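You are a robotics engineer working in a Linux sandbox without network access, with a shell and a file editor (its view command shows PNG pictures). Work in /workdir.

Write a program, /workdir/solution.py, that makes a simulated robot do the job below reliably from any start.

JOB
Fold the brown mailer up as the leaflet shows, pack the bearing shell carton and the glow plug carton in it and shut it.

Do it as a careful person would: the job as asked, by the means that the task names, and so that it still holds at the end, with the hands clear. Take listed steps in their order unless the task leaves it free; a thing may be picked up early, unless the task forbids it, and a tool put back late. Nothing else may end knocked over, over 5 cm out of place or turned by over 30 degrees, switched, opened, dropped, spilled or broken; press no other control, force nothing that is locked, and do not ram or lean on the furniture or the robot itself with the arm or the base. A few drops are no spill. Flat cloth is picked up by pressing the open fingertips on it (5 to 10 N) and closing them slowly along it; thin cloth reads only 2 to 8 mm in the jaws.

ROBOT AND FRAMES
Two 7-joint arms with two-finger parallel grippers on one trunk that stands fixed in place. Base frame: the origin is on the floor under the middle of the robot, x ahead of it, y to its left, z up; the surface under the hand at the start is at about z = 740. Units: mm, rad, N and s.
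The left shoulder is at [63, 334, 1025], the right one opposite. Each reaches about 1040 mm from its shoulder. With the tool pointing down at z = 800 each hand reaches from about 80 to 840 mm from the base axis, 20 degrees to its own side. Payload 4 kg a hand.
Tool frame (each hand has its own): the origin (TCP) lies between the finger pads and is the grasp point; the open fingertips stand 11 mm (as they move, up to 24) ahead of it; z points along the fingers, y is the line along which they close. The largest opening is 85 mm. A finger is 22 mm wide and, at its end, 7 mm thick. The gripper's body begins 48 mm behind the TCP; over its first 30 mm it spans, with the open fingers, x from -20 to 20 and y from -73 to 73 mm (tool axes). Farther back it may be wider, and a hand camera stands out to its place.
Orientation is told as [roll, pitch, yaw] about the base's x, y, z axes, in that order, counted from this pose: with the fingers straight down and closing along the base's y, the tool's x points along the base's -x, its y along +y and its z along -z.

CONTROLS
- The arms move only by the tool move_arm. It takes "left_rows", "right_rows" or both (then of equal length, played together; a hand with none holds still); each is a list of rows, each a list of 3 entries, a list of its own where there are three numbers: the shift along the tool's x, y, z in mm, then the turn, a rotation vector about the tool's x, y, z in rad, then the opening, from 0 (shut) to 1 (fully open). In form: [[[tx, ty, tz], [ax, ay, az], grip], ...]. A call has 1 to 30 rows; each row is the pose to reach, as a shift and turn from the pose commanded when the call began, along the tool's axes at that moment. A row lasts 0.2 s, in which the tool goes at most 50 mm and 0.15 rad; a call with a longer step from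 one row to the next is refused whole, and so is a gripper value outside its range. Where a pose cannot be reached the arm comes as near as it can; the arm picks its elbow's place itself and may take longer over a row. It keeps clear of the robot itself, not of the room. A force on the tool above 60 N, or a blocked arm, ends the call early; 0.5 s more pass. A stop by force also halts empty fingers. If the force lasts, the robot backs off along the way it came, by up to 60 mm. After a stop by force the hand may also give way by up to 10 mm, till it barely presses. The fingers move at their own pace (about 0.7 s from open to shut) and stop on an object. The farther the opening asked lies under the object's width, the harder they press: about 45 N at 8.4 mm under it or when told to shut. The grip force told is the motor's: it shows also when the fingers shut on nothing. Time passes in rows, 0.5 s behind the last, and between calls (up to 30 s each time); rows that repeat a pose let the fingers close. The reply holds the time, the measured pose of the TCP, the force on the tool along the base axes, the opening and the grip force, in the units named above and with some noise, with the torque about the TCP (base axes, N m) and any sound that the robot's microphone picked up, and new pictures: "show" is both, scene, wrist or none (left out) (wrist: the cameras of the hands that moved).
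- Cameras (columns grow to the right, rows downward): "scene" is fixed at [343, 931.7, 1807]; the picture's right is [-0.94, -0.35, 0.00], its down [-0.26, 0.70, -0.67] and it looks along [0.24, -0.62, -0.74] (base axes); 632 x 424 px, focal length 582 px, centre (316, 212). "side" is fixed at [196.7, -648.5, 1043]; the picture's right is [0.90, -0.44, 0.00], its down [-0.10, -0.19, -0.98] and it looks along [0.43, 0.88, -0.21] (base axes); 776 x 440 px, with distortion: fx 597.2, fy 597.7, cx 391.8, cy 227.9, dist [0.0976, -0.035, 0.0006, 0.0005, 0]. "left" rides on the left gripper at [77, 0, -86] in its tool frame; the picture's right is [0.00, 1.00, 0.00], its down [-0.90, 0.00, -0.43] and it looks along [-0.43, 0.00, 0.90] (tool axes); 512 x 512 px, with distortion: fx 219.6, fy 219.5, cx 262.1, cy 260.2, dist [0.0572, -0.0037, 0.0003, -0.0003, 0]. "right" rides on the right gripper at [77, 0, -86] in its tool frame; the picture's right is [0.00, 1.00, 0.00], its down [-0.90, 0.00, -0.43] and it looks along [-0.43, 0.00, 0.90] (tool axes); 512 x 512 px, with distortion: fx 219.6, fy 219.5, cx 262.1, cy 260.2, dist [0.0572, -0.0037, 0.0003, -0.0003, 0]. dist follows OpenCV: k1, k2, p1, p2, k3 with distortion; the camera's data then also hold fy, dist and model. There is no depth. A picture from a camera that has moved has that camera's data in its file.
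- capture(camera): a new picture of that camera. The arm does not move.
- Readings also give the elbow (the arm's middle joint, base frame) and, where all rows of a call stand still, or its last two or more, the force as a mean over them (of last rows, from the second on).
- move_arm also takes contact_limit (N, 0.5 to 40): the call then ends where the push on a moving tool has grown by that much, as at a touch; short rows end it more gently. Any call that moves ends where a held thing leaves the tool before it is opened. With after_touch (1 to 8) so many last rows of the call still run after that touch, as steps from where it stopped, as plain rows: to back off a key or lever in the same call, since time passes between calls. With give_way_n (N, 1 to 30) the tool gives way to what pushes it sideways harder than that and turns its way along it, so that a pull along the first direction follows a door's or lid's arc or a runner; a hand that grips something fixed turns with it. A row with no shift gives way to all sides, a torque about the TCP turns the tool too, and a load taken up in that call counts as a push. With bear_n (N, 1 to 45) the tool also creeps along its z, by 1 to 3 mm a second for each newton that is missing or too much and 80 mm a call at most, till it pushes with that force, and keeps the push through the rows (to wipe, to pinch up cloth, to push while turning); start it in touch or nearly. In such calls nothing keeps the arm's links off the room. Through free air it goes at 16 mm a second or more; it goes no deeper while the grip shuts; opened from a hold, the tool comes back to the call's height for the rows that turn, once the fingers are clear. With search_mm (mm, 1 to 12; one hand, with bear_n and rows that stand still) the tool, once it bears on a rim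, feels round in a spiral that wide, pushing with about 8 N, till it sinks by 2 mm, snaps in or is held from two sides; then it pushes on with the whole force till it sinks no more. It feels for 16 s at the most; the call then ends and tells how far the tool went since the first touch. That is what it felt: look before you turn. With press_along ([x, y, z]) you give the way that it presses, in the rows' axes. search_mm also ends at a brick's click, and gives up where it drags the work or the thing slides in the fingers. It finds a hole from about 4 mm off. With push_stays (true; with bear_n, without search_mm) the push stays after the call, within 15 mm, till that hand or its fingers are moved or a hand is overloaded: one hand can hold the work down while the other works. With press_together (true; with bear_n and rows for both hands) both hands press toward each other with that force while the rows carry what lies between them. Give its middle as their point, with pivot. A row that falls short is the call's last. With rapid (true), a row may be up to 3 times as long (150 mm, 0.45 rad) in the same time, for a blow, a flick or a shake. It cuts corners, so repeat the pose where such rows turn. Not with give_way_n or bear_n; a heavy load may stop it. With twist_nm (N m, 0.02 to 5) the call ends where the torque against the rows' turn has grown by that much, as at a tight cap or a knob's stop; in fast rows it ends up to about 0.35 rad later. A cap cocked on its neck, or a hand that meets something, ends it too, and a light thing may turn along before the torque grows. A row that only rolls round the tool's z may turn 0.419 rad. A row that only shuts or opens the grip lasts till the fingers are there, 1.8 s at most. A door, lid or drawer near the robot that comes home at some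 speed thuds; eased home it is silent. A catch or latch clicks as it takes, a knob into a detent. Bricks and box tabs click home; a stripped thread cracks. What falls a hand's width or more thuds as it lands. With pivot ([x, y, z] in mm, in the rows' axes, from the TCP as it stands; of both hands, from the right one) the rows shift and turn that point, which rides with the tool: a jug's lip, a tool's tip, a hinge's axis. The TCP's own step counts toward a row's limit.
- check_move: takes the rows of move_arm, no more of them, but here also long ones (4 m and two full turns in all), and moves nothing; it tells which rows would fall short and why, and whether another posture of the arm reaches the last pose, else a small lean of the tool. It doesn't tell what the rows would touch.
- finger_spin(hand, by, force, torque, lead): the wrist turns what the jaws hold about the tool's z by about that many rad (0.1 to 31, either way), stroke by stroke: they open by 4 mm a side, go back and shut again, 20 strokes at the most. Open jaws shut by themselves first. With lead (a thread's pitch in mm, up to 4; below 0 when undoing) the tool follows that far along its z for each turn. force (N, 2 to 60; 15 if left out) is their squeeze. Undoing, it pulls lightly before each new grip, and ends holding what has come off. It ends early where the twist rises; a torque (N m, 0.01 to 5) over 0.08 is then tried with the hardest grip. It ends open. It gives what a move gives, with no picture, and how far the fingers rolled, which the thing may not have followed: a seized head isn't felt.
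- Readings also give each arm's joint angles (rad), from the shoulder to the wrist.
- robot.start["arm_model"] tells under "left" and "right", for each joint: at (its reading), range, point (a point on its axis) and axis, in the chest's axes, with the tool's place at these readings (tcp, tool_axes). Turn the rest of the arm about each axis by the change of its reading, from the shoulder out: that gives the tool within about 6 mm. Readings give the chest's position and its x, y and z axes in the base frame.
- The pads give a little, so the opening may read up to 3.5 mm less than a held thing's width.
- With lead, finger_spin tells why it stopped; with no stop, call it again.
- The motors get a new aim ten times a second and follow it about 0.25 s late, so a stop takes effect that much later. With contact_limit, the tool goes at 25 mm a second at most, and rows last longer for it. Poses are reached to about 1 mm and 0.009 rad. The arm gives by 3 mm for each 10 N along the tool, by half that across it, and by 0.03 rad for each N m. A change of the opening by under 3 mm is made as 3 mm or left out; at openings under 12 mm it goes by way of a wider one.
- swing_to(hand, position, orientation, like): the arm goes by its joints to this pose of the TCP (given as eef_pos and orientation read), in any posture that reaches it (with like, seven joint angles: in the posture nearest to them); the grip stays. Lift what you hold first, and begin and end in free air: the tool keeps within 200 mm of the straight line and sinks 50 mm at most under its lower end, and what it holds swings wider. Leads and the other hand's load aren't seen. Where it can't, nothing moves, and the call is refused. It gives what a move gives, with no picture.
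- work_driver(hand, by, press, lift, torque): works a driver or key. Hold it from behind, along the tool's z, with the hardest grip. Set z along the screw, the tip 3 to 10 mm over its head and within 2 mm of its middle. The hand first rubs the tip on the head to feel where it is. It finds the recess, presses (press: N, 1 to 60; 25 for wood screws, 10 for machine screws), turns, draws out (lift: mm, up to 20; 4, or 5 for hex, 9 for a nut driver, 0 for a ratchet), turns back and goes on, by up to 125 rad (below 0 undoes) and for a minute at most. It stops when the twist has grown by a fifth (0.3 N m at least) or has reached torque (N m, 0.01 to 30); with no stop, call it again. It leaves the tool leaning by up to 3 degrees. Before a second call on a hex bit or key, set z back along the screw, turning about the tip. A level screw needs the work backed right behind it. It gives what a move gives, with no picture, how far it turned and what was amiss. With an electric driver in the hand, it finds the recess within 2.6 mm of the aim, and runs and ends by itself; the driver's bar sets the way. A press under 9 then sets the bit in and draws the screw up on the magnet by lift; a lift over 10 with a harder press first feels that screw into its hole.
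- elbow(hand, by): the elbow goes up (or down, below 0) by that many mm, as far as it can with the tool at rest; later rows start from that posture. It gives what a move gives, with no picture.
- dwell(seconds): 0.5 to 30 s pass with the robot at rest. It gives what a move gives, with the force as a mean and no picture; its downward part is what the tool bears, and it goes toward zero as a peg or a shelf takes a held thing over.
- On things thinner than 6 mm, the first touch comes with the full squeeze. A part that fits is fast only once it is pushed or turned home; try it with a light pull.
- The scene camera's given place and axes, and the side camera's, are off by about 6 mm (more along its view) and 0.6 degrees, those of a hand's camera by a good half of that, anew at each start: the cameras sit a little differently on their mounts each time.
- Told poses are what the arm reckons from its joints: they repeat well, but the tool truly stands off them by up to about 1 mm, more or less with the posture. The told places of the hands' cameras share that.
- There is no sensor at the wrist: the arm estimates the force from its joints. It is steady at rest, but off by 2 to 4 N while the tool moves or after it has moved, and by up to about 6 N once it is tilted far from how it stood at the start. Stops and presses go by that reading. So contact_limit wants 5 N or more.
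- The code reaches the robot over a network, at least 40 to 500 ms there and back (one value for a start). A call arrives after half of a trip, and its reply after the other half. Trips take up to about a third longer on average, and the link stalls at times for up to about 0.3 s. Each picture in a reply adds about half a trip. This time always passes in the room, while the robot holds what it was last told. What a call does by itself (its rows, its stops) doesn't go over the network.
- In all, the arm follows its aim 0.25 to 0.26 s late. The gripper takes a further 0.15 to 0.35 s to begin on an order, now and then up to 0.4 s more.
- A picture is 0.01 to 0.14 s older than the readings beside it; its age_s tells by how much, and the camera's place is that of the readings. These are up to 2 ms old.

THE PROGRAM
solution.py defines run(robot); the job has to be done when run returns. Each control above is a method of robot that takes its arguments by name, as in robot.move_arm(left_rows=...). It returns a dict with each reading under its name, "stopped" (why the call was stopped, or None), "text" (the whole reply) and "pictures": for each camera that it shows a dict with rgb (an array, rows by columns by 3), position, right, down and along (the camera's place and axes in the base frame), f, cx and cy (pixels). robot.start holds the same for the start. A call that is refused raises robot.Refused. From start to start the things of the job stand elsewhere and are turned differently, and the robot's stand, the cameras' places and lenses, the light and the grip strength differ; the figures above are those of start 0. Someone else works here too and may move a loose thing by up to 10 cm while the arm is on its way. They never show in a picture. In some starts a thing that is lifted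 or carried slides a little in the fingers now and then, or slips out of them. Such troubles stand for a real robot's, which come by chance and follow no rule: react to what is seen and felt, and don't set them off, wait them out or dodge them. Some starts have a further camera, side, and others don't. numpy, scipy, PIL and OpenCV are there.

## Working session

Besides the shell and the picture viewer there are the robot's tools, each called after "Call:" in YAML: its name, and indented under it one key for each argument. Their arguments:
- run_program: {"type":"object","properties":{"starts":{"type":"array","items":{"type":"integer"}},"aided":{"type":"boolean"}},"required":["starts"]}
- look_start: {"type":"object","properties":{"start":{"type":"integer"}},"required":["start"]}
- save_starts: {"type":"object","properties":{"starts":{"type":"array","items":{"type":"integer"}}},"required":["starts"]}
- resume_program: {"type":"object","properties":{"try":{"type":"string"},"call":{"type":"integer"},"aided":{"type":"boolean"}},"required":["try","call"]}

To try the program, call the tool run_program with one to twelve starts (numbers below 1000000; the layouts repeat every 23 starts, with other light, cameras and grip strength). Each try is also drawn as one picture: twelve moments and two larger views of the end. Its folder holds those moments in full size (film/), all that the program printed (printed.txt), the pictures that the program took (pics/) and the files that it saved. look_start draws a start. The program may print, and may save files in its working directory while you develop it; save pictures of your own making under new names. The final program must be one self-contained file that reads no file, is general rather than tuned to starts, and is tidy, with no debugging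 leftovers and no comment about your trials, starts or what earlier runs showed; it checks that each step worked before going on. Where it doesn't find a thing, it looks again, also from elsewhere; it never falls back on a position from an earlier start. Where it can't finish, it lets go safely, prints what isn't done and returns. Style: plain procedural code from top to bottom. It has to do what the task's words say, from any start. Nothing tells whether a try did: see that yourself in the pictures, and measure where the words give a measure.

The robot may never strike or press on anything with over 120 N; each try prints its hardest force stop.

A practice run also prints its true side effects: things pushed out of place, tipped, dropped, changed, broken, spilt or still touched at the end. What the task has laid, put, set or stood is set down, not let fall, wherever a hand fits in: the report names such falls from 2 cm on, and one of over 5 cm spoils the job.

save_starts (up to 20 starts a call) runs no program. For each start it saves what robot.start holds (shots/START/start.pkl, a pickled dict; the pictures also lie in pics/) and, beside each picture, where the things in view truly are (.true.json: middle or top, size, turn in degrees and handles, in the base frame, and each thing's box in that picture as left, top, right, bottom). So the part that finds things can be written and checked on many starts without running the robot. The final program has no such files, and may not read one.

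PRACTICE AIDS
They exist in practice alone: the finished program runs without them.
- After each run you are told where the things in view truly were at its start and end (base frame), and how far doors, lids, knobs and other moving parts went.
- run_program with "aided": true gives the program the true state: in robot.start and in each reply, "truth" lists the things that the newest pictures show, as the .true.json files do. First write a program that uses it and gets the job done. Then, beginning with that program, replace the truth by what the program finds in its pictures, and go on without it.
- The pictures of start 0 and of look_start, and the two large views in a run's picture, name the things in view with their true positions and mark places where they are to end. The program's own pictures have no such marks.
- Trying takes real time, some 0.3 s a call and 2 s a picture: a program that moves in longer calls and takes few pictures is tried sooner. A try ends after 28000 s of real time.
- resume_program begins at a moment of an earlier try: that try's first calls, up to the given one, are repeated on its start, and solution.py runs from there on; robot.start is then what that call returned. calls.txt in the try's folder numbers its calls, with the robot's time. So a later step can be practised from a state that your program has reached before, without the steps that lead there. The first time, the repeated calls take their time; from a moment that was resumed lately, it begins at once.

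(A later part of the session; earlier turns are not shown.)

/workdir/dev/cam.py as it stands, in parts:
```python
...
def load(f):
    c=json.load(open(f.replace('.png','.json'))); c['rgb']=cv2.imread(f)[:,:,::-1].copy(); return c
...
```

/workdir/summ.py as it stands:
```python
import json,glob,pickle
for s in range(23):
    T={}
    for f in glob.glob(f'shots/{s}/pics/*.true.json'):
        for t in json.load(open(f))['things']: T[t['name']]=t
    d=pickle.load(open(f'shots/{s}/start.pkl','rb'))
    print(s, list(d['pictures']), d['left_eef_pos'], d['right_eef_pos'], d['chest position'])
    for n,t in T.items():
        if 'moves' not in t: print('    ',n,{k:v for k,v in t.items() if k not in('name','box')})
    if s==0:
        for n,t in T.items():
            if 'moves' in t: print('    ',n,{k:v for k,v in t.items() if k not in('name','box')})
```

```bash
cd /workdir && ls -la . dev runs && cat dev/lib0.py
```

```text
.:
total 44
drwxr-xr-x  7 agent agent 4096 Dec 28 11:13 .
drwxr-xr-x 22 root  root  4096 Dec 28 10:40 ..
drwxr-xr-x  2 agent agent 4096 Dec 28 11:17 dev
drwxr-xr-x  2 agent agent 4096 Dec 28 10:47 pics
drwxr-xr-x 13 agent agent 4096 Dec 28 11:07 runs
drwxr-xr-x 25 agent agent 4096 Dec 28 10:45 shots
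-rw-r--r--  1 agent agent 6460 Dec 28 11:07 solution.py
drwxr-xr-x  3 agent agent 4096 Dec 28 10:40 start0
-rw-r--r--  1 agent agent  582 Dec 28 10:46 summ.py

dev:
total 48
drwxr-xr-x 2 agent agent 4096 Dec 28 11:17 .
drwxr-xr-x 7 agent agent 4096 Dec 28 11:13 ..
-rw-r--r-- 1 agent agent  816 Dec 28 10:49 cam.py
-rw-r--r-- 1 agent agent  684 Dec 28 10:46 e1.py
-rw-r--r-- 1 agent agent  806 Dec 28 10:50 e2.py
-rw-r--r-- 1 agent agent 1410 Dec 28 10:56 e3.py
-rw-r--r-- 1 agent agent 1138 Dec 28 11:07 e4.py
-rw-r--r-- 1 agent agent  574 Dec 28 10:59 e5.py
-rw-r--r-- 1 agent agent 1217 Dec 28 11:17 fitik.py
-rw-r--r-- 1 agent agent 5322 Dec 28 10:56 lib0.py
-rw-r--r-- 1 agent agent  716 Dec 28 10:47 mont.py

runs:
total 52
drwxr-xr-x 13 agent agent 4096 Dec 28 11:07 .
drwxr-xr-x  7 agent agent 4096 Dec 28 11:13 ..
drwxr-xr-x  4 agent agent 4096 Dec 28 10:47 003_start1
drwxr-xr-x  4 agent agent 4096 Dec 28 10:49 004_start8
drwxr-xr-x  4 agent agent 4096 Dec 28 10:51 005_start8
drwxr-xr-x  4 agent agent 4096 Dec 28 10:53 006_start6
drwxr-xr-x  4 agent agent 4096 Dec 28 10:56 007_start6
drwxr-xr-x  4 agent agent 4096 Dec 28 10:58 008_start6
drwxr-xr-x  4 agent agent 4096 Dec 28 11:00 009_start6
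drwxr-xr-x  4 agent agent 4096 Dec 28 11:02 010_start6
drwxr-xr-x  4 agent agent 4096 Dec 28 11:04 011_start6
drwxr-xr-x  4 agent agent 4096 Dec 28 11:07 012_start6
drwxr-xr-x  4 agent agent 4096 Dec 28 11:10 013_start6
import numpy as np, math, json, pickle, cv2
from scipy.spatial.transform import Rotation as Rot
R0=np.diag([-1.,1,-1]); Z=np.array([0,0,1.])
def R_of(o): return Rot.from_euler('xyz',o).as_matrix()@R0
def o_of(R): return Rot.from_matrix(R@R0.T).as_euler('xyz')
def unit(v):
    v=np.array(v,float); return v/np.linalg.norm(v)
def frame(z,y):
    z=unit(z); y=np.array(y,float); y=unit(y-z*(y@z)); return np.column_stack([np.cross(y,z),y,z])
def rot(ax,deg): return Rot.from_rotvec(unit(ax)*math.radians(deg)).as_matrix()
S={'T':{},'n':0}
LOG=open('log.txt','w')
def log(*a): print(*a,file=LOG,flush=True)
STD=('t:','left_','right_','chest ','left joints allow','right joints allow')
def note(r,what):
    S['n']+=1
    if 't' in r: S['last']=r
    for t in r.get('truth') or []: S['T'][t['name'].replace('brown mailer ','')]=t
    log(f"#{S['n']} {what} t={r.get('t')} stopped={r['stopped']}", '|'.join(l for l in r['text'].split('\n') if not l.startswith(STD)))
    for h in ('left','right'):
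        if 't' in r and (h in what or 'both' in what): log('    ',h[0],r[h+'_eef_pos'],r[h+'_orientation'],'F',r[h+'_force'],'gap',r[h+'_finger_gap'],'q',r[h+'_joint angles'])
    return r
def init(robot):
    S['robot']=robot; note(robot.start,'start both'); S['n']=0
    for h in('left','right'):
        sync(h); S[h+'g']=min(1,robot.start[h+'_finger_gap']/85)
def sync(h):
    r=S['last']; S[h]=(np.array(r[h+'_eef_pos']),R_of(r[h+'_orientation']))
def interp(a,b,step=45,turn=0.14):
    rv=Rot.from_matrix(a[1].T@b[1]).as_rotvec()
    n=max(1,math.ceil(max(np.linalg.norm(b[0]-a[0])/step,np.linalg.norm(rv)/turn)))
    return [(a[0]+(b[0]-a[0])*k/n,a[1]@Rot.from_rotvec(rv*k/n).as_matrix()) for k in range(1,n+1)]
def rows(h,poses,g):
    p0,Ra=S[h]
    return [[(Ra.T@(p-p0)).tolist(),Rot.from_matrix(Ra.T@R).as_rotvec().tolist(),g] for p,R in poses]
def play(h,P,g=None,show=None,**kw):
    if g is None: g=S[h+'g']
    S[h+'g']=g
    while P:
        c,P=P[:30],P[30:]
        a={h+'_rows':rows(h,c,g)}
        if show and not P: a['show']=show
        r=note(S['robot'].move_arm(**a,**kw),f'move {h} to {np.round(c[-1][0],1)} {kw}')
        S[h]=c[-1]
        if r['stopped'] or 'out of reach' in r['text'] or np.linalg.norm(r[h+'_eef_pos']-c[-1][0])>12:
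            sync(h); break
    return r
def go(h,p,R=None,g=None,step=45,**kw):
    if R is None: R=S[h][1]
    return play(h,interp(S[h],(np.array(p,float),R),step),g,**kw)
def dwell(s): return note(S['robot'].dwell(seconds=s),'dwell both')
def cap(c): return note(S['robot'].capture(camera=c),'capture '+c)
def campose(c,target,right):
    al=unit(np.array(target,float)-c); ri=np.array(right,float); ri=unit(ri-al*(ri@al)); dn=np.cross(al,ri)
    Ct=np.column_stack([[0,1,0],unit([-.9,0,-.43]),unit([-.43,0,.9])])
    R=np.column_stack([ri,dn,al])@Ct.T
    return np.array(c)-R@np.array([77,0,-86.]),R
def angles(): return {k:round(t['now']) for k,t in S['T'].items() if 'now' in t}
def rodr(a,t):
    K=np.array([[0,-a[2],a[1]],[a[2],0,-a[0]],[-a[1],a[0],0]]); return np.eye(3)+math.sin(t)*K+(1-math.cos(t))*K@K
def fk(M,q):
    R=np.eye(3); t=np.array([0,0,1024.8]); pts=[];axs=[]
    for a,p,d in zip(M['axis'],M['point'],np.array(q)-M['at']):
        a=unit(a);p=np.array(p); pts.append(R@p+t); axs.append(R@a)
        Q=rodr(a,d); t=t+R@(p-Q@p); R=R@Q
    return R@np.array(M['tcp'])+t, R@np.array(M['tool_axes']).T, np.array(pts), np.array(axs)
def ik(M,p,R,q,pref=None,it=80):
    q=np.array(q,float); lo,hi=np.array(M['range']).T
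    for k in range(it):
        tp,tR,pts,axs=fk(M,q)
        e=np.r_[(p-tp)/400,Rot.from_matrix(R@tR.T).as_rotvec()]
        J=np.vstack([np.cross(axs,tp-pts).T/400,axs.T])
        Ji=J.T@np.linalg.inv(J@J.T+1e-4*np.eye(6)); d=Ji@e
        if pref is not None and k<it-10: d+=(np.eye(7)-Ji@J)@((pref-q)*[1,1,1,0,.5,.5,.1]*.3)
        q=np.clip(q+d*min(1,.3/(abs(d).max()+1e-9)),lo+.02,hi-.02)
    return q,np.linalg.norm(e)*400
def posture(h,p,R):
    M=S['robot'].start['arm_model'][h]; best=None; lo,hi=np.array(M['range']).T
    for q7 in (-2,0,2):
        pref=np.array([.3,.7,0,1.3,0,1.2,0])
        q,e=ik(M,np.array(p,float),R,[.3,.7,0,1.3,0,1.2,q7],pref)
        c=e+abs(q[6])*.1
        if best is None or c<best[0]: best=(c,q)
    return best[1]
def swing(h,p,R):
    q=posture(h,p,R)
    r=note(S['robot'].swing_to(hand=h,position=list(map(float,p)),orientation=o_of(R).tolist(),like=q.tolist()),f'swing {h} like {q.round(2)}'); sync(h); return r
def mframe():
    m=S['T']['brown mailer']; a=m['yaw']+90; S['mR']=rot(Z,a); S['mo']=np.array([m['centre'][0],m['centre'][1],740.])
def W(p): return S['mo']+S['mR']@np.array(p,float)
def tipz(g): return 11+math.sqrt(57.5**2-(37-42.5*(1-g))**2)-44
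def tip(p,z,x,g=0):
    z=unit(z); R=S['mR']@frame(z,np.cross(z,x)); return W(p)-R[:,2]*tipz(g),R
def ang(n,cams=('side',)):
    for c in cams:
        r=cap(c)
        if any(t['name'].endswith(n) for t in r['truth']): break
    else: return None
    return S['T'][n]['now']
def M(p): return S['mR'].T@(np.array(p)-S['mo'])
def F(h): return (S['mR'].T@S['last'][h+'_force']).round(1).tolist()
def resume(robot,o,yaw):
    S['robot']=robot; note(robot.start,'start both')
    for h in('left','right'): sync(h); S[h+'g']=min(1,robot.start[h+'_finger_gap']/85)
    S['mR']=rot(Z,yaw); S['mo']=np.array([o[0],o[1],740.])
```

```bash
cd /workdir && cat dev/cam.py dev/mont.py dev/e5.py && python summ.py | head -60
```

```text
import numpy as np, json, cv2
def load(f):
    c=json.load(open(f.replace('.png','.json'))); c['rgb']=cv2.imread(f)[:,:,::-1].copy(); return c
def project(c,P):
    P=np.asarray(P,float)-np.array(c['position']); z=P@np.array(c['along']); x=P@np.array(c['right'])/z; y=P@np.array(c['down'])/z
    if 'dist' in c:
        k1,k2,p1,p2,k3=c['dist']; r=x*x+y*y; s=1+k1*r+k2*r*r+k3*r**3
        x,y=x*s+2*p1*x*y+p2*(r+2*x*x),y*s+p1*(r+2*y*y)+2*p2*x*y
    return np.stack([c['cx']+c['f']*x,c['cy']+c.get('fy',c['f'])*y],-1),z
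def ortho(c,o,u,v,ur,vr,s):
    U,V=np.meshgrid(np.arange(ur[0],ur[1],1/s),np.arange(vr[1],vr[0],-1/s))
    P=np.array(o)+U[...,None]*np.array(u)+V[...,None]*np.array(v)
    q,z=project(c,P); q[z<10]=-99
    return cv2.remap(c['rgb'],q[...,0].astype('f4'),q[...,1].astype('f4'),cv2.INTER_CUBIC),q
import sys
from PIL import Image
# usage: mont.py out cols scale [crop=l,t,r,b] [rot=180] files...
out=sys.argv[1]; cols=int(sys.argv[2]); sc=float(sys.argv[3]); fs=[];crop=None;rot=0
for a in sys.argv[4:]:
    if a.startswith('crop='): crop=tuple(map(int,a[5:].split(',')))
    elif a.startswith('rot='): rot=int(a[4:])
    else:
        im=Image.open(a).convert('RGB')
        if crop: im=im.crop(crop)
        if rot: im=im.rotate(rot,expand=True)
        fs.append(im.resize((int(im.width*sc),int(im.height*sc)),Image.LANCZOS))
W=max(i.width for i in fs);H=max(i.height for i in fs)
M=Image.new('RGB',(W*cols,H*((len(fs)+cols-1)//cols)))
for k,i in enumerate(fs): M.paste(i,((k%cols)*W,(k//cols)*H))
M.save(out)
def run(robot):
    init(robot); S['mR']=np.eye(3); S['mo']=np.array([0,0,740.])
    swing('right',*tip([480,-100,230],[0,0,-1],[1,0,0]))
    z=unit([0.0,-1,-0.35])
    R=frame(z,np.cross(z,[1,0,0]))
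    swing('left',np.array([380,200,950.]),R)
    for g in (0,1):
      for x in ([1,0,0],[0,1,0]):
        go('right',*tip([480,-100,200],[0,0,-1],x,g),g=g); dwell(1)
        for d in ((115,220) if g==0 else (220,)):
            c=np.array([480,-100+d,945.+(d-115)*.5])
            go('left',c-R@[77,0,-86],R,g=1); dwell(.5); cap('left')
        go('left',[380,200,950.],R)
0 ['scene', 'right', 'left', 'side'] [508.4, 349.6, 1056.3] [449.0, -99.2, 1081.7] [-0.2, 0.0, 1024.8]
     brown mailer {'centre': [534.0, 149.0, 741.0], 'size': [206.0, 128.0, 3.0], 'yaw': -102.0, 'tilt': 0, 'foot_top_z': [740.0, 743.0]}
     bearing shell carton {'centre': [566.0, -200.0, 750.0], 'size': [105.0, 52.0, 20.0], 'yaw': -178.0, 'tilt': 0, 'foot_top_z': [740.0, 760.0]}
     brown mailer inside {'top': [538.0, 148.0, 743.0], 'size': [162.0, 101.0], 'yaw': -102.0}
     glow plug carton {'centre': [678.0, 431.0, 751.0], 'size': [100.0, 24.0, 22.0], 'yaw': 149.0, 'tilt': 0, 'foot_top_z': [740.0, 762.0]}
     brown mailer left wall top {'centre': [570.0, 320.0, 741.0], 'moves': 'turns', 'axis': [0.98, -0.21, 0.0], 'pivot': [569.0, 317.0, 741.0], 'now': 0.0, 'shut_open': [90.0, 0.0]}
     brown mailer left inner wall {'centre': [577.0, 356.0, 741.0], 'handles': [[582.0, 382.0, 741.0]], 'moves': 'turns', 'axis': [0.98, -0.21, 0.0], 'pivot': [570.0, 324.0, 741.0], 'now': 0.0, 'shut_open': [90.0, 0.0]}
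     brown mailer left front ear {'centre': [465.0, 295.0, 741.0], 'handles': [[474.0, 317.0, 741.0]], 'moves': 'turns', 'axis': [0.98, -0.21, 0.0], 'pivot': [457.0, 267.0, 741.0], 'now': -0.0, 'shut_open': [90.0, 0.0]}
     brown mailer left outer wall {'centre': [562.0, 284.0, 741.0], 'moves': 'turns', 'axis': [0.98, -0.21, 0.0], 'pivot': [555.0, 250.0, 741.0], 'now': 0.0, 'shut_open': [90.0, 0.0]}
     brown mailer right inner wall {'centre': [490.0, -58.0, 741.0], 'handles': [[485.0, -83.0, 741.0]], 'moves': 'turns', 'axis': [-0.98, 0.21, 0.0], 'pivot': [497.0, -25.0, 741.0], 'now': 0.0, 'shut_open': [90.0, 0.0]}
     brown mailer right wall top {'centre': [498.0, -22.0, 741.0], 'moves': 'turns', 'axis': [-0.98, 0.21, 0.0], 'pivot': [499.0, -18.0, 741.0], 'now': 0.0, 'shut_open': [90.0, 0.0]}
     brown mailer left back ear {'centre': [655.0, 255.0, 741.0], 'handles': [[656.0, 279.0, 741.0]], 'moves': 'turns', 'axis': [0.98, -0.21, 0.0], 'pivot': [651.0, 227.0, 741.0], 'now': 0.0, 'shut_open': [90.0, 0.0]}
     brown mailer right outer wall {'centre': [505.0, 15.0, 741.0], 'moves': 'turns', 'axis': [-0.98, 0.21, 0.0], 'pivot': [512.0, 48.0, 741.0], 'now': 0.0, 'shut_open': [90.0, 0.0]}
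     brown mailer front wall {'centre': [438.0, 169.0, 741.0], 'moves': 'turns', 'axis': [0.21, 0.98, 0.0], 'pivot': [471.0, 162.0, 741.0], 'now': 0.0, 'shut_open': [90.0, 0.0]}
     brown mailer right front ear {'centre': [413.0, 43.0, 741.0], 'handles': [[412.0, 20.0, 741.0]], 'moves': 'turns', 'axis': [-0.98, 0.21, 0.0], 'pivot': [417.0, 72.0, 741.0], 'now': -0.0, 'shut_open': [90.0, 0.0]}
     brown mailer right back ear {'centre': [602.0, 3.0, 741.0], 'handles': [[593.0, -18.0, 741.0]], 'moves': 'turns', 'axis': [-0.98, 0.21, 0.0], 'pivot': [610.0, 31.0, 741.0], 'now': 0.0, 'shut_open': [90.0, 0.0]}
     brown mailer back wall {'centre': [630.0, 129.0, 741.0], 'moves': 'turns', 'axis': [-0.21, -0.98, 0.0], 'pivot': [596.0, 136.0, 741.0], 'now': -0.0, 'shut_open': [90.0, 0.0]}
1 ['scene', 'right', 'left', 'side'] [554.5, 293.5, 987.4] [525.1, -138.9, 1025.5] [0.1, 0.0, 1024.7]
     brown mailer {'centre': [387.0, 31.0, 741.0], 'size': [206.0, 128.0, 3.0], 'yaw': -65.0, 'tilt': 0, 'foot_top_z': [740.0, 743.0]}
     bearing shell carton {'centre': [319.0, -261.0, 750.0], 'size': [105.0, 52.0, 20.0], 'yaw': -154.0, 'tilt': 0, 'foot_top_z': [740.0, 760.0]}
     brown mailer inside {'top': [391.0, 32.0, 743.0], 'size': [162.0, 101.0], 'yaw': -65.0}
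     glow plug carton {'centre': [509.0, 471.0, 751.0], 'size': [100.0, 24.0, 22.0], 'yaw': -15.0, 'tilt': 0, 'foot_top_z': [740.0, 762.0]}
     leaflet {'centre': [817.0, 152.0, 873.0], 'size': [420.0, 193.0, 265.0], 'yaw': -85.0, 'tilt': 0, 'foot_top_z': [740.0, 1005.0]}
2 ['scene', 'right', 'left', 'side'] [483.6, 249.1, 1001.3] [527.8, -128.2, 999.7] [0.2, 0.1, 1024.7]
     brown mailer {'centre': [544.0, 88.0, 741.0], 'size': [206.0, 128.0, 3.0], 'yaw': -119.0, 'tilt': 0, 'foot_top_z': [740.0, 743.0]}
     bearing shell carton {'centre': [482.0, -281.0, 750.0], 'size': [105.0, 52.0, 20.0], 'yaw': -147.0, 'tilt': 0, 'foot_top_z': [740.0, 760.0]}
     brown mailer inside {'top': [547.0, 86.0, 743.0], 'size': [162.0, 101.0], 'yaw': -119.0}
     glow plug carton {'centre': [452.0, 353.0, 751.0], 'size': [100.0, 24.0, 22.0], 'yaw': -159.0, 'tilt': 0, 'foot_top_z': [740.0, 762.0]}
3 ['scene', 'right', 'left', 'side'] [476.6, 259.3, 1040.8] [454.2, -71.1, 1054.2] [0.1, -0.1, 1024.8]
     brown mailer {'centre': [572.0, 106.0, 741.0], 'size': [206.0, 128.0, 3.0], 'yaw': -60.0, 'tilt': 0, 'foot_top_z': [740.0, 743.0]}
     bearing shell carton {'centre': [605.0, -296.0, 750.0], 'size': [105.0, 52.0, 20.0], 'yaw': -143.0, 'tilt': 0, 'foot_top_z': [740.0, 760.0]}
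     brown mailer inside {'top': [575.0, 108.0, 743.0], 'size': [162.0, 101.0], 'yaw': -60.0}
     glow plug carton {'centre': [546.0, 415.0, 751.0], 'size': [100.0, 24.0, 22.0], 'yaw': 64.0, 'tilt': 0, 'foot_top_z': [740.0, 762.0]}
4 ['scene', 'right', 'left', 'side'] [464.7, 281.3, 1080.3] [372.3, -53.2, 1061.2] [-0.0, -0.1, 1024.8]
     brown mailer {'centre': [552.0, 109.0, 741.0], 'size': [206.0, 128.0, 3.0], 'yaw': -57.0, 'tilt': 0, 'foot_top_z': [740.0, 743.0]}
     bearing shell carton {'centre': [495.0, -314.0, 750.0], 'size': [105.0, 52.0, 20.0], 'yaw': -60.0, 'tilt': 0, 'foot_top_z': [740.0, 760.0]}
     brown mailer inside {'top': [555.0, 112.0, 743.0], 'size': [162.0, 101.0], 'yaw': -57.0}
     glow plug carton {'centre': [513.0, 418.0, 751.0], 'size': [100.0, 24.0, 22.0], 'yaw': 145.0, 'tilt': 0, 'foot_top_z': [740.0, 762.0]}
5 ['scene', 'right', 'left', 'side'] [486.6, 399.0, 990.5] [536.6, -84.4, 981.0] [0.1, -0.0, 1024.8]
     brown mailer {'centre': [560.0, 118.0, 741.0], 'size': [206.0, 128.0, 3.0], 'yaw': -93.0, 'tilt': 0, 'foot_top_z': [740.0, 743.0]}
     bearing shell carton {'centre': [449.0, -257.0, 750.0], 'size': [105.0, 52.0, 20.0], 'yaw': -26.0, 'tilt': 0, 'foot_top_z': [740.0, 760.0]}
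     brown mailer inside {'top': [564.0, 118.0, 743.0], 'size': [162.0, 101.0], 'yaw': -93.0}
     glow plug carton {'centre': [500.0, 448.0, 751.0], 'size': [100.0, 24.0, 22.0], 'yaw': 158.0, 'tilt': 0, 'foot_top_z': [740.0, 762.0]}
6 ['scene', 'right', 'left', 'side'] [496.2, 221.9, 1024.1] [440.0, -133.7, 1044.0] [0.1, -0.1, 1024.9]
     brown mailer {'centre': [501.0, 14.0, 741.0], 'size': [206.0, 128.0, 3.0], 'yaw': -104.0, 'tilt': 0, 'foot_top_z': [740.0, 743.0]}
     bearing shell carton {'centre': [423.0, -357.0, 750.0], 'size': [105.0, 52.0, 20.0], 'yaw': 4.0, 'tilt': 0, 'foot_top_z': [740.0, 760.0]}
     brown mailer inside {'top': [505.0, 13.0, 743.0], 'size': [162.0, 101.0], 'yaw': -104.0}
     glow plug carton {'centre': [567.0, 432.0, 751.0], 'size': [100.0, 24.0, 22.0], 'yaw': -157.0, 'tilt': 0, 'foot_top_z': [740.0, 762.0]}
7 ['scene', 'right', 'left', 'side'] [479.4, 255.5, 1072.6] [520.7, -154.6, 1035.1] [0.0, 0.1, 1024.7]
     brown mailer {'centre': [537.0, 107.0, 741.0], 'size': [206.0, 128.0, 3.0], 'yaw': -116.0, 'tilt': 0, 'foot_top_z': [740.0, 743.0]}
     bearing shell carton {'centre': [526.0, -247.0, 750.0], 'size': [105.0, 52.0, 20.0], 'yaw': 153.0, 'tilt': 0, 'foot_top_z': [740.0, 760.0]}
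     brown mailer inside {'top': [541.0, 105.0, 743.0], 'size': [162.0, 101.0], 'yaw': -116.0}
     glow plug carton {'centre': [447.0, 359.0, 751.0], 'size': [100.0, 24.0, 22.0], 'yaw': -69.0, 'tilt': 0, 'foot_top_z': [740.0, 762.0]}
8 ['scene', 'right', 'left', 'side'] [471.2, 352.7, 1039.1] [527.9, -128.5, 984.2] [-0.1, -0.0, 1024.7]
     brown mailer {'centre': [567.0, 106.0, 741.0], 'size': [206.0, 128.0, 3.0], 'yaw': -90.0, 'tilt': 0, 'foot_top_z': [740.0, 743.0]}
     bearing shell carton {'centre': [465.0, -208.0, 750.0], 'size': [105.0, 52.0, 20.0], 'yaw': -160.0, 'tilt': 0, 'foot_top_z': [740.0, 760.0]}
     brown mailer inside {'top': [571.0, 106.0, 743.0], 'size': [162.0, 101.0], 'yaw': -90.0}
     glow plug carton {'centre': [691.0, 356.0, 751.0], 'size': [100.0, 24.0, 22.0], 'yaw': 164.0, 'tilt': 0, 'foot_top_z': [740.0, 762.0]}
9 ['scene', 'right', 'left', 'side'] [429.5, 332.5, 1056.7] [374.1, -44.2, 1079.5] [-0.0, -0.1, 1024.8]
     brown mailer {'centre': [535.0, 105.0, 741.0], 'size': [206.0, 128.0, 3.0], 'yaw': -119.0, 'tilt': 0, 'foot_top_z': [740.0, 743.0]}Exception ignored on flushing sys.stdout:
BrokenPipeError: [Errno 32] Broken pipe
```

View /workdir/start0/pics/000_scene.png

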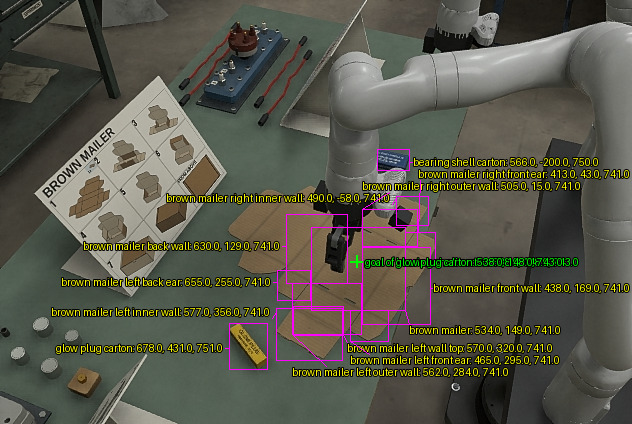

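```bash
cd /workdir && ls runs/003_start1/pics runs/004_start8/pics runs/005_start8/pics pics; cat dev/e3.py dev/e4.py dev/e2.py
```

```text
pics:
a.png
scenes0.png
scenes1.png

runs/003_start1/pics:
000_left.json
000_left.png
000_right.json
000_right.png
000_scene.json
000_scene.png
000_side.json
000_side.png
002_left.json
002_left.png
003_left.json
003_left.png
005_left.json
005_left.png
006_left.json
006_left.png
007_left.json
007_left.png
009_left.json
009_left.png
010_left.json
010_left.png

runs/004_start8/pics:
000_left.json
000_left.png
000_right.json
000_right.png
000_scene.json
000_scene.png
000_side.json
000_side.png
002_left.json
002_left.png
003_left.json
003_left.png
005_left.json
005_left.png
006_left.json
006_left.png
007_left.json
007_left.png
009_left.json
009_left.png
010_left.json
010_left.png
011_left.json
011_left.png
013_left.json
013_left.png
014_left.json
014_left.png
015_left.json
015_left.png
016_left.json
016_left.png
022_left.json
022_left.png
026_left.json
026_left.png
030_left.json
030_left.png
034_left.json
034_left.png
038_left.json
038_left.png
042_left.json
042_left.png

runs/005_start8/pics:
000_left.json
000_left.png
000_right.json
000_right.png
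000_scene.json
000_scene.png
000_side.json
000_side.png
002_left.json
002_left.png
004_left.json
004_left.png
005_left.json
005_left.png
006_left.json
006_left.png
007_left.json
007_left.png
009_left.json
009_left.png
010_left.json
010_left.png
011_left.json
011_left.png
012_left.json
012_left.png
014_left.json
014_left.png
015_left.json
015_left.png
016_left.json
016_left.png
024_left.json
024_left.png
def run(robot):
    init(robot); mframe()
    zl=[-0.3,0,-1]; xl=[1,0,0]
    swing('left',*tip([45,30,200],zl,xl,1))
    zr=[0,0,-1]; xr=[-1,0,0]
    swing('right',*tip([-152,-20,200],zr,[0,-1,0]))
    go('left',*tip([45,30,20],zl,xl,1),g=1)
    go('left',*tip([45,30,-5],zl,xl,1),step=5,contact_limit=6); sync('left')
    go('left',*S['left'],bear_n=20,push_stays=True); dwell(1)
    xr=[0,-1,0]
    go('right',*tip([-148,-20,20],zr,xr),g=0); dwell(1)
    go('right',*tip([-148,-20,-5],zr,xr),step=5,contact_limit=6); sync('right')
    go('right',S['right'][0]+[0,0,.7])
    go('right',S['right'][0]+S['mR']@[20,0,0],step=3,contact_limit=6); dwell(.5); sync('right')
    p0,R=S['right']; log('edge', M(p0))
    pa=(R.T@S['mR'][:,0]).tolist()
    play('right',[(p0,R)]*4,bear_n=6,press_along=pa); sync('right'); print(M(S['right'][0]),F('right'))
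    for k in range(4):
        p0=S['right'][0]
        play('right',[(p0+Z*z,R) for z in (1,2,3,4,5,6,7,8)],bear_n=6,press_along=pa); sync('right')
        print(M(S['right'][0]),F('right'),ang('front wall',('side','scene')))
    p0=S['right'][0]
    for x in (-105,-95,-85):
        go('right',*tip([x-8,-20,40],zr,xr),step=10)
        print(x,ang('front wall',('side','scene')),F('right'))
    go('right',*tip([-160,-20,40],zr,xr),step=20)
    print('free',ang('front wall',('side','scene')))
    dwell(10)
    print('free',ang('front wall',('side','scene')))
def run(robot):
    resume(robot,(499,14),-14.6)
    zl=[-0.45,0,-1]; xl=[1,0,0]
    go('left',*tip([-25,25,20],zl,xl,1))
    go('left',*tip([30,25,20],zl,xl,1))
    go('left',*tip([30,25,-5],zl,xl,1),step=5,contact_limit=6); sync('left')
    go('left',*S['left'],bear_n=35,push_stays=True); dwell(1)
    zr=unit([0.8,0,-1]); xr=[-1,0,0]
    def at(th,r=45):
        t=math.radians(th)
        # leading corner of the tip on the wall's outer face
        c=np.array([-64-r*math.cos(t)-1.5*math.sin(t),25,1.5+r*math.sin(t)-1.5*math.cos(t)])
        up=np.array([-zr[2],0,zr[0]])
        return tip(c-up*11,zr,xr)
    go('right',*tip([-160,25,40],zr,xr),g=0)
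    go('right',*tip([-160,25,8],zr,xr))
    go('right',*tip([-130,25,8],zr,xr),step=10)
    go('right',*tip([-120,25,10],zr,xr),step=10)
    a=40
    for b in (60,90,110,125,140):
        play('right',[at(t) for t in np.arange(a,b+1,5)]); dwell(.5)
        x=ang('front wall',('side','scene')); f=F('right')
        a=b-50 if b>90 else 40
        play('right',[at(t) for t in np.arange(b,a-1,-5)]); dwell(.5)
        print(b,x,f,'->',ang('front wall',('side','scene')),F('right'))
def run(robot):
    init(robot)
    m=S['T']['brown mailer']; c=np.array(m['centre']); a=math.radians(m['yaw']); u=np.array([math.cos(a),math.sin(a),0]); v=np.array([-u[1],u[0],0])
    go('right',[400,-400,1050])
    for du,dv,d in [(0,60,420),(0,0,250),(-150,0,170),(-150,-80,170),(0,-80,170),(150,-80,170),(150,0,170),(120,120,170),(100,220,170),(0,280,170),(-100,220,170),(-120,120,170)]:
        tg=c+u*du+v*dv
        p,R=campose(tg+Z*d-v*d*.3,tg,-u)
        r=go('left',p,R,1.0,show='wrist')
    # gripper portraits
    go('left',[450,350,1000],R0)
    p,R=campose([300,50,1000],[600,50,1000],[0,1,0])
    r=go('left',[450,200,1000],R_of([-1.0,0,0]),1.0)
    for g in (1.0,0.0):
      for yaw in (0,math.pi/2):
        go('right',[480,-50,850],R_of([0,0,yaw]),g)
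        dwell(1)
        cap('left')
```

View /workdir/runs/005_start8/pics/002_left.png

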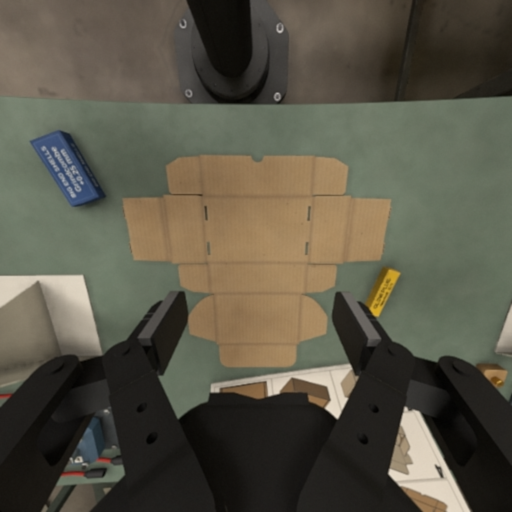

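```bash
cd /workdir && python dev/mont.py pics/a.png 4 0.6 runs/003_start1/pics/00[2-9]_left.png runs/003_start1/pics/010_left.png runs/004_start8/pics/00[2-9]_left.png
```

```text
(no output)
```

View /workdir/pics/a.png

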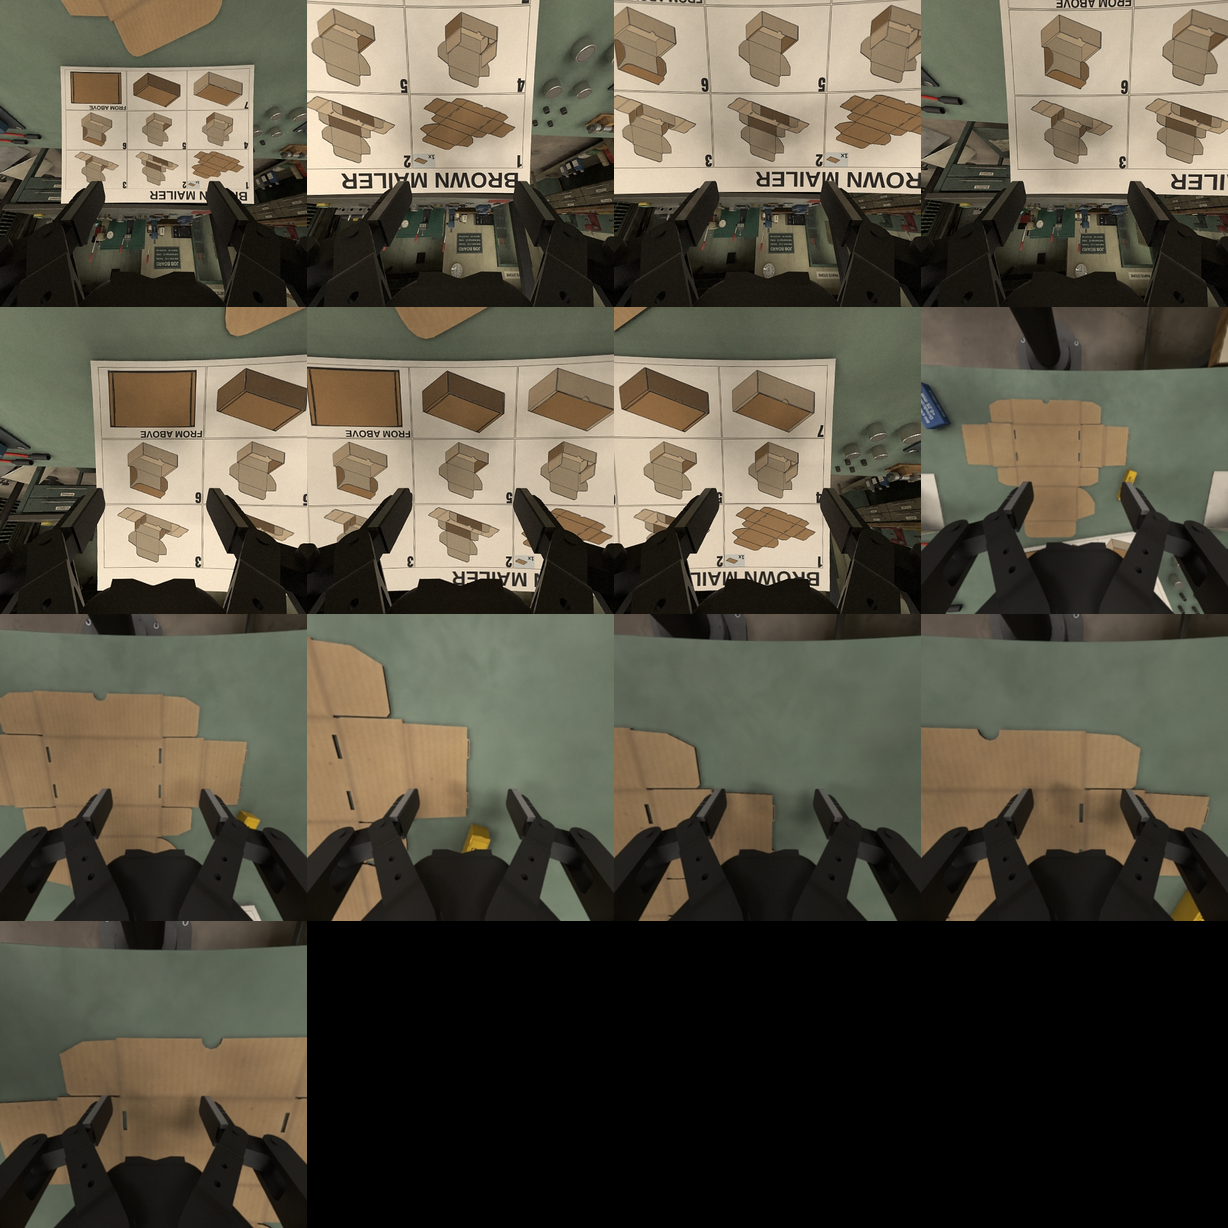

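```bash
cd /workdir && python - <<'E'
import pickle,numpy as np
s=pickle.load(open('shots/0/start.pkl','rb'))
print(s.keys())
for h in('left','right'):
    print(h,s['arm_model'][h])
print({k:(v if k!='rgb' else v.shape) for k,v in s['pictures']['left'].items()})
E
head -c 2500 runs/013_start6/log.txt; cat runs/013_start6/printed.txt; ls runs/013_start6 runs/013_start6/film
```

```text
dict_keys(['stopped', 'text', 't', 'left_eef_pos', 'left_orientation', 'left_force', 'left_wrist_torque', 'left_finger_gap', 'left_gripper_force', 'left_joint angles', 'left_elbow', 'right_eef_pos', 'right_orientation', 'right_force', 'right_wrist_torque', 'right_finger_gap', 'right_gripper_force', 'right_joint angles', 'right_elbow', 'chest position', 'chest axes', 'pictures', 'arm_model'])
left {'at': [0.6058, 0.45221, 1.02695, 1.43728, -0.38589, 1.46695, -2.72428], 'range': [[-3.05433, 3.05433], [-2.19911, 2.19911], [-3.05433, 3.05433], [0.03491, 2.53073], [-3.05433, 3.05433], [-2.04204, 2.04204], [-3.05433, 3.05433]], 'point': [[60.0, 330.0, -128.4], [63.1, 334.4, 0.0], [142.3, 287.3, 189.2], [220.0, 229.5, 376.1], [411.8, 307.6, 352.0], [508.3, 350.0, 340.9], [508.3, 349.7, 173.5]], 'axis': [[0.0, 0.0, -1.0], [0.5694, 0.8221, 0.0], [0.3592, -0.2488, 0.8995], [-0.3382, 0.8636, 0.3739], [0.9099, 0.4014, -0.1043], [-0.4037, 0.9149, -0.0004], [-0.0004, -0.0007, -1.0]], 'slides': [False, False, False, False, False, False, False], 'tcp': [508.2, 349.6, 31.4], 'tool_axes': [[-1.0, 0.0017, 0.0004], [0.0017, 1.0, -0.0007], [-0.0004, -0.0007, -1.0]]}
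right {'at': [0.26267, 0.36984, -0.41155, 1.31877, 0.14626, 1.48248, 2.47924], 'range': [[-3.05433, 3.05433], [-2.19911, 2.19911], [-3.05433, 3.05433], [0.03491, 2.53073], [-3.05433, 3.05433], [-2.04204, 2.04204], [-3.05433, 3.05433]], 'point': [[60.0, -330.0, -128.4], [61.4, -335.2, 0.0], [136.5, -321.6, 196.2], [206.1, -296.8, 393.2], [366.1, -164.2, 375.7], [449.2, -99.2, 366.4], [449.1, -99.1, 198.9]], 'axis': [[0.0, 0.0, 1.0], [-0.2597, 0.9657, 0.0], [-0.3491, -0.0939, -0.9324], [-0.5981, 0.7882, 0.1446], [-0.7856, -0.6124, 0.0883], [-0.6148, 0.7887, -0.0006], [-0.0003, 0.0005, 1.0]], 'slides': [False, False, False, False, False, False, False], 'tcp': [449.2, -99.2, 56.9], 'tool_axes': [[-1.0, 0.0002, -0.0003], [0.0002, 1.0, -0.0005], [0.0003, -0.0005, -1.0]]}
{'position': array([ 431.5,  349.5, 1142.3]), 'right': array([2.9e-03, 1.0e+00, 8.0e-04]), 'down': array([ 0.9028, -0.0031,  0.4302]), 'along': array([ 4.302e-01, -5.000e-04, -9.028e-01]), 'f': 219.6, 'cx': 262.1, 'cy': 260.2, 'fy': 219.5, 'dist': array([ 0.0572, -0.0037,  0.0003, -0.0003,  0.    ]), 'model': 'radial', 'age_s': 0.025, 'rgb': (512, 512, 3)}
#1 start both t=64.0 stopped=None taken
     l [487.7, 42.3, 756.7] [-0.001, -0.4, 2.888] F [3.2, 4.9, 29.4] gap 85.8 q [0.463, 1.096, -0.147, 1.086, 0.014, 1.349, -0.307]
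     r [353.4, 77.1, 805.9] [0.0, -0.023, -0.259] F [-2.2, -0.8, 2.0] gap 0.0 q [0.902, 0.73, -0.086, 1.637, 0.112, 0.773, 1.836]
#2 move left to [485.5  43.4 770. ] {} t=64.9 stopped=None 
     l [482.0, 44.3, 757.3] [0.005, -0.431, 2.887] F [4.7, 2.0, 7.0] gap 85.8 q [0.457, 1.105, -0.15, 1.075, 0.007, 1.379, -0.302]
#3 move left to [538.7  29.5 770. ] {} t=66.0 stopped=None 
     l [534.2, 30.6, 763.7] [-0.005, -0.445, 2.892] F [0.6, 1.8, -1.8] gap 85.1 q [0.464, 1.248, -0.133, 0.712, 0.01, 1.616, -0.286]
#4 move left to [538.7  29.5 745. ] {'contact_limit': 6} t=67.3 stopped=stopped in row 4 (left hand): the force on the tool changed by as much as was asked; the commanded pose now lies on the row's line, as far along as the tool got stopped in row 4 (left hand): the force on the tool changed by as much as was asked; the commanded pose now lies on the row's line, as far along as the tool got
     l [534.7, 30.4, 757.5] [-0.004, -0.441, 2.89] F [1.4, 1.6, 1.1] gap 85.1 q [0.464, 1.255, -0.133, 0.714, 0.01, 1.604, -0.283]
#5 move left to [534.7  30.4 757.5] {'bear_n': 35, 'push_stays': True} t=68.2 stopped=None 
     l [534.6, 30.4, 757.2] [0.0, -0.435, 2.89] F [2.6, 1.2, 5.7] gap 85.8 q [0.463, 1.244, -0.134, 0.735, 0.01, 1.583, -0.283]
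#6 dwell both t=69.9 stopped=None 
     l [534.2, 30.2, 756.5] [0.0, -0.414, 2.89] F [5.1, 2.1, 25.8] gap 85.8 q [0.463, 1.225, -0.133, 0.775, 0.012, 1.545, -0.284]
     r [353.2, 77.1, 806.1] [0.0, -0.021, -0.258] F [-1.7, -0.7, 2.0] gap 0.0 q [0.902, 0.73, -0.086, 1.637, 0.112, 0.773, 1.836]
#7 move right to [335.8  82.3 798.9] {} t=71.5 stopped=None right hand out of reach, approached as far as the arm can: row 5 (row 5: the arm would meet the robot's body; short by 2.0 mm and 0.052 rad)
     r [337.3, 81.6, 799.4] [-0.002, -0.616, -0.251] F [-0.3, -0.8, 1.1] gap 0.0 q [1.62, 0.829, 0.428, 1.794, 0.529, 0.635, 1.129]
#8 move right to [335.8  82.3 766.9] {} t=72.8 stopped=None 
     r [335.8, 83.2, 767.5] [0.006, -0.672, -0.262] F [-0.7, -1.1, 1.1] gap 0.0 q [1.621, 0.916, 0.377, 1.787, 0.67, 0.63, 0.925]
#9 move right to [364.8  74.8 766.9] {} t=74.2 stopped=None 
     r [364.5, 75.0, 767.2] [0.005, -0.67, -0.262] F [0.4, -0.7, 0.0] gap 0.0 q [1.564, 0.916, 0.387, 1.794, 0.7, 0.588, 0.951]
#10 move right to [374.5  72.3 768.9] {} t=75.2 stopped=None 60 53.1 [-7.0, -1.6, 0.3] -> 41.7 [-3.3, -0.9, 0.2]
90 83.6 [-5.2, -2.3, 2.2] -> 43.2 [0.1, -3.0, 2.0]
110 103.5 [-4.9, -1.5, 4.1] -> 56.9 [0.5, -2.0, 2.2]
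125 118.7 [-2.8, -3.5, 6.5] -> 71.4 [-1.3, -2.9, 2.1]
140 134.6 [-3.8, -1.4, 5.8] -> 86.0 [0.0, -1.7, 3.2]
runs/013_start6:
calls.txt
film
film.png
log.txt
pics
printed.txt
solution.py

runs/013_start6/film:
00_29s.png
01_34s.png
02_50s.png
03_56s.png
04_62s.png
05_68s.png
06_80s.png
07_85s.png
08_93s.png
09_99s.png
10_113s.png
11_117s.png
```

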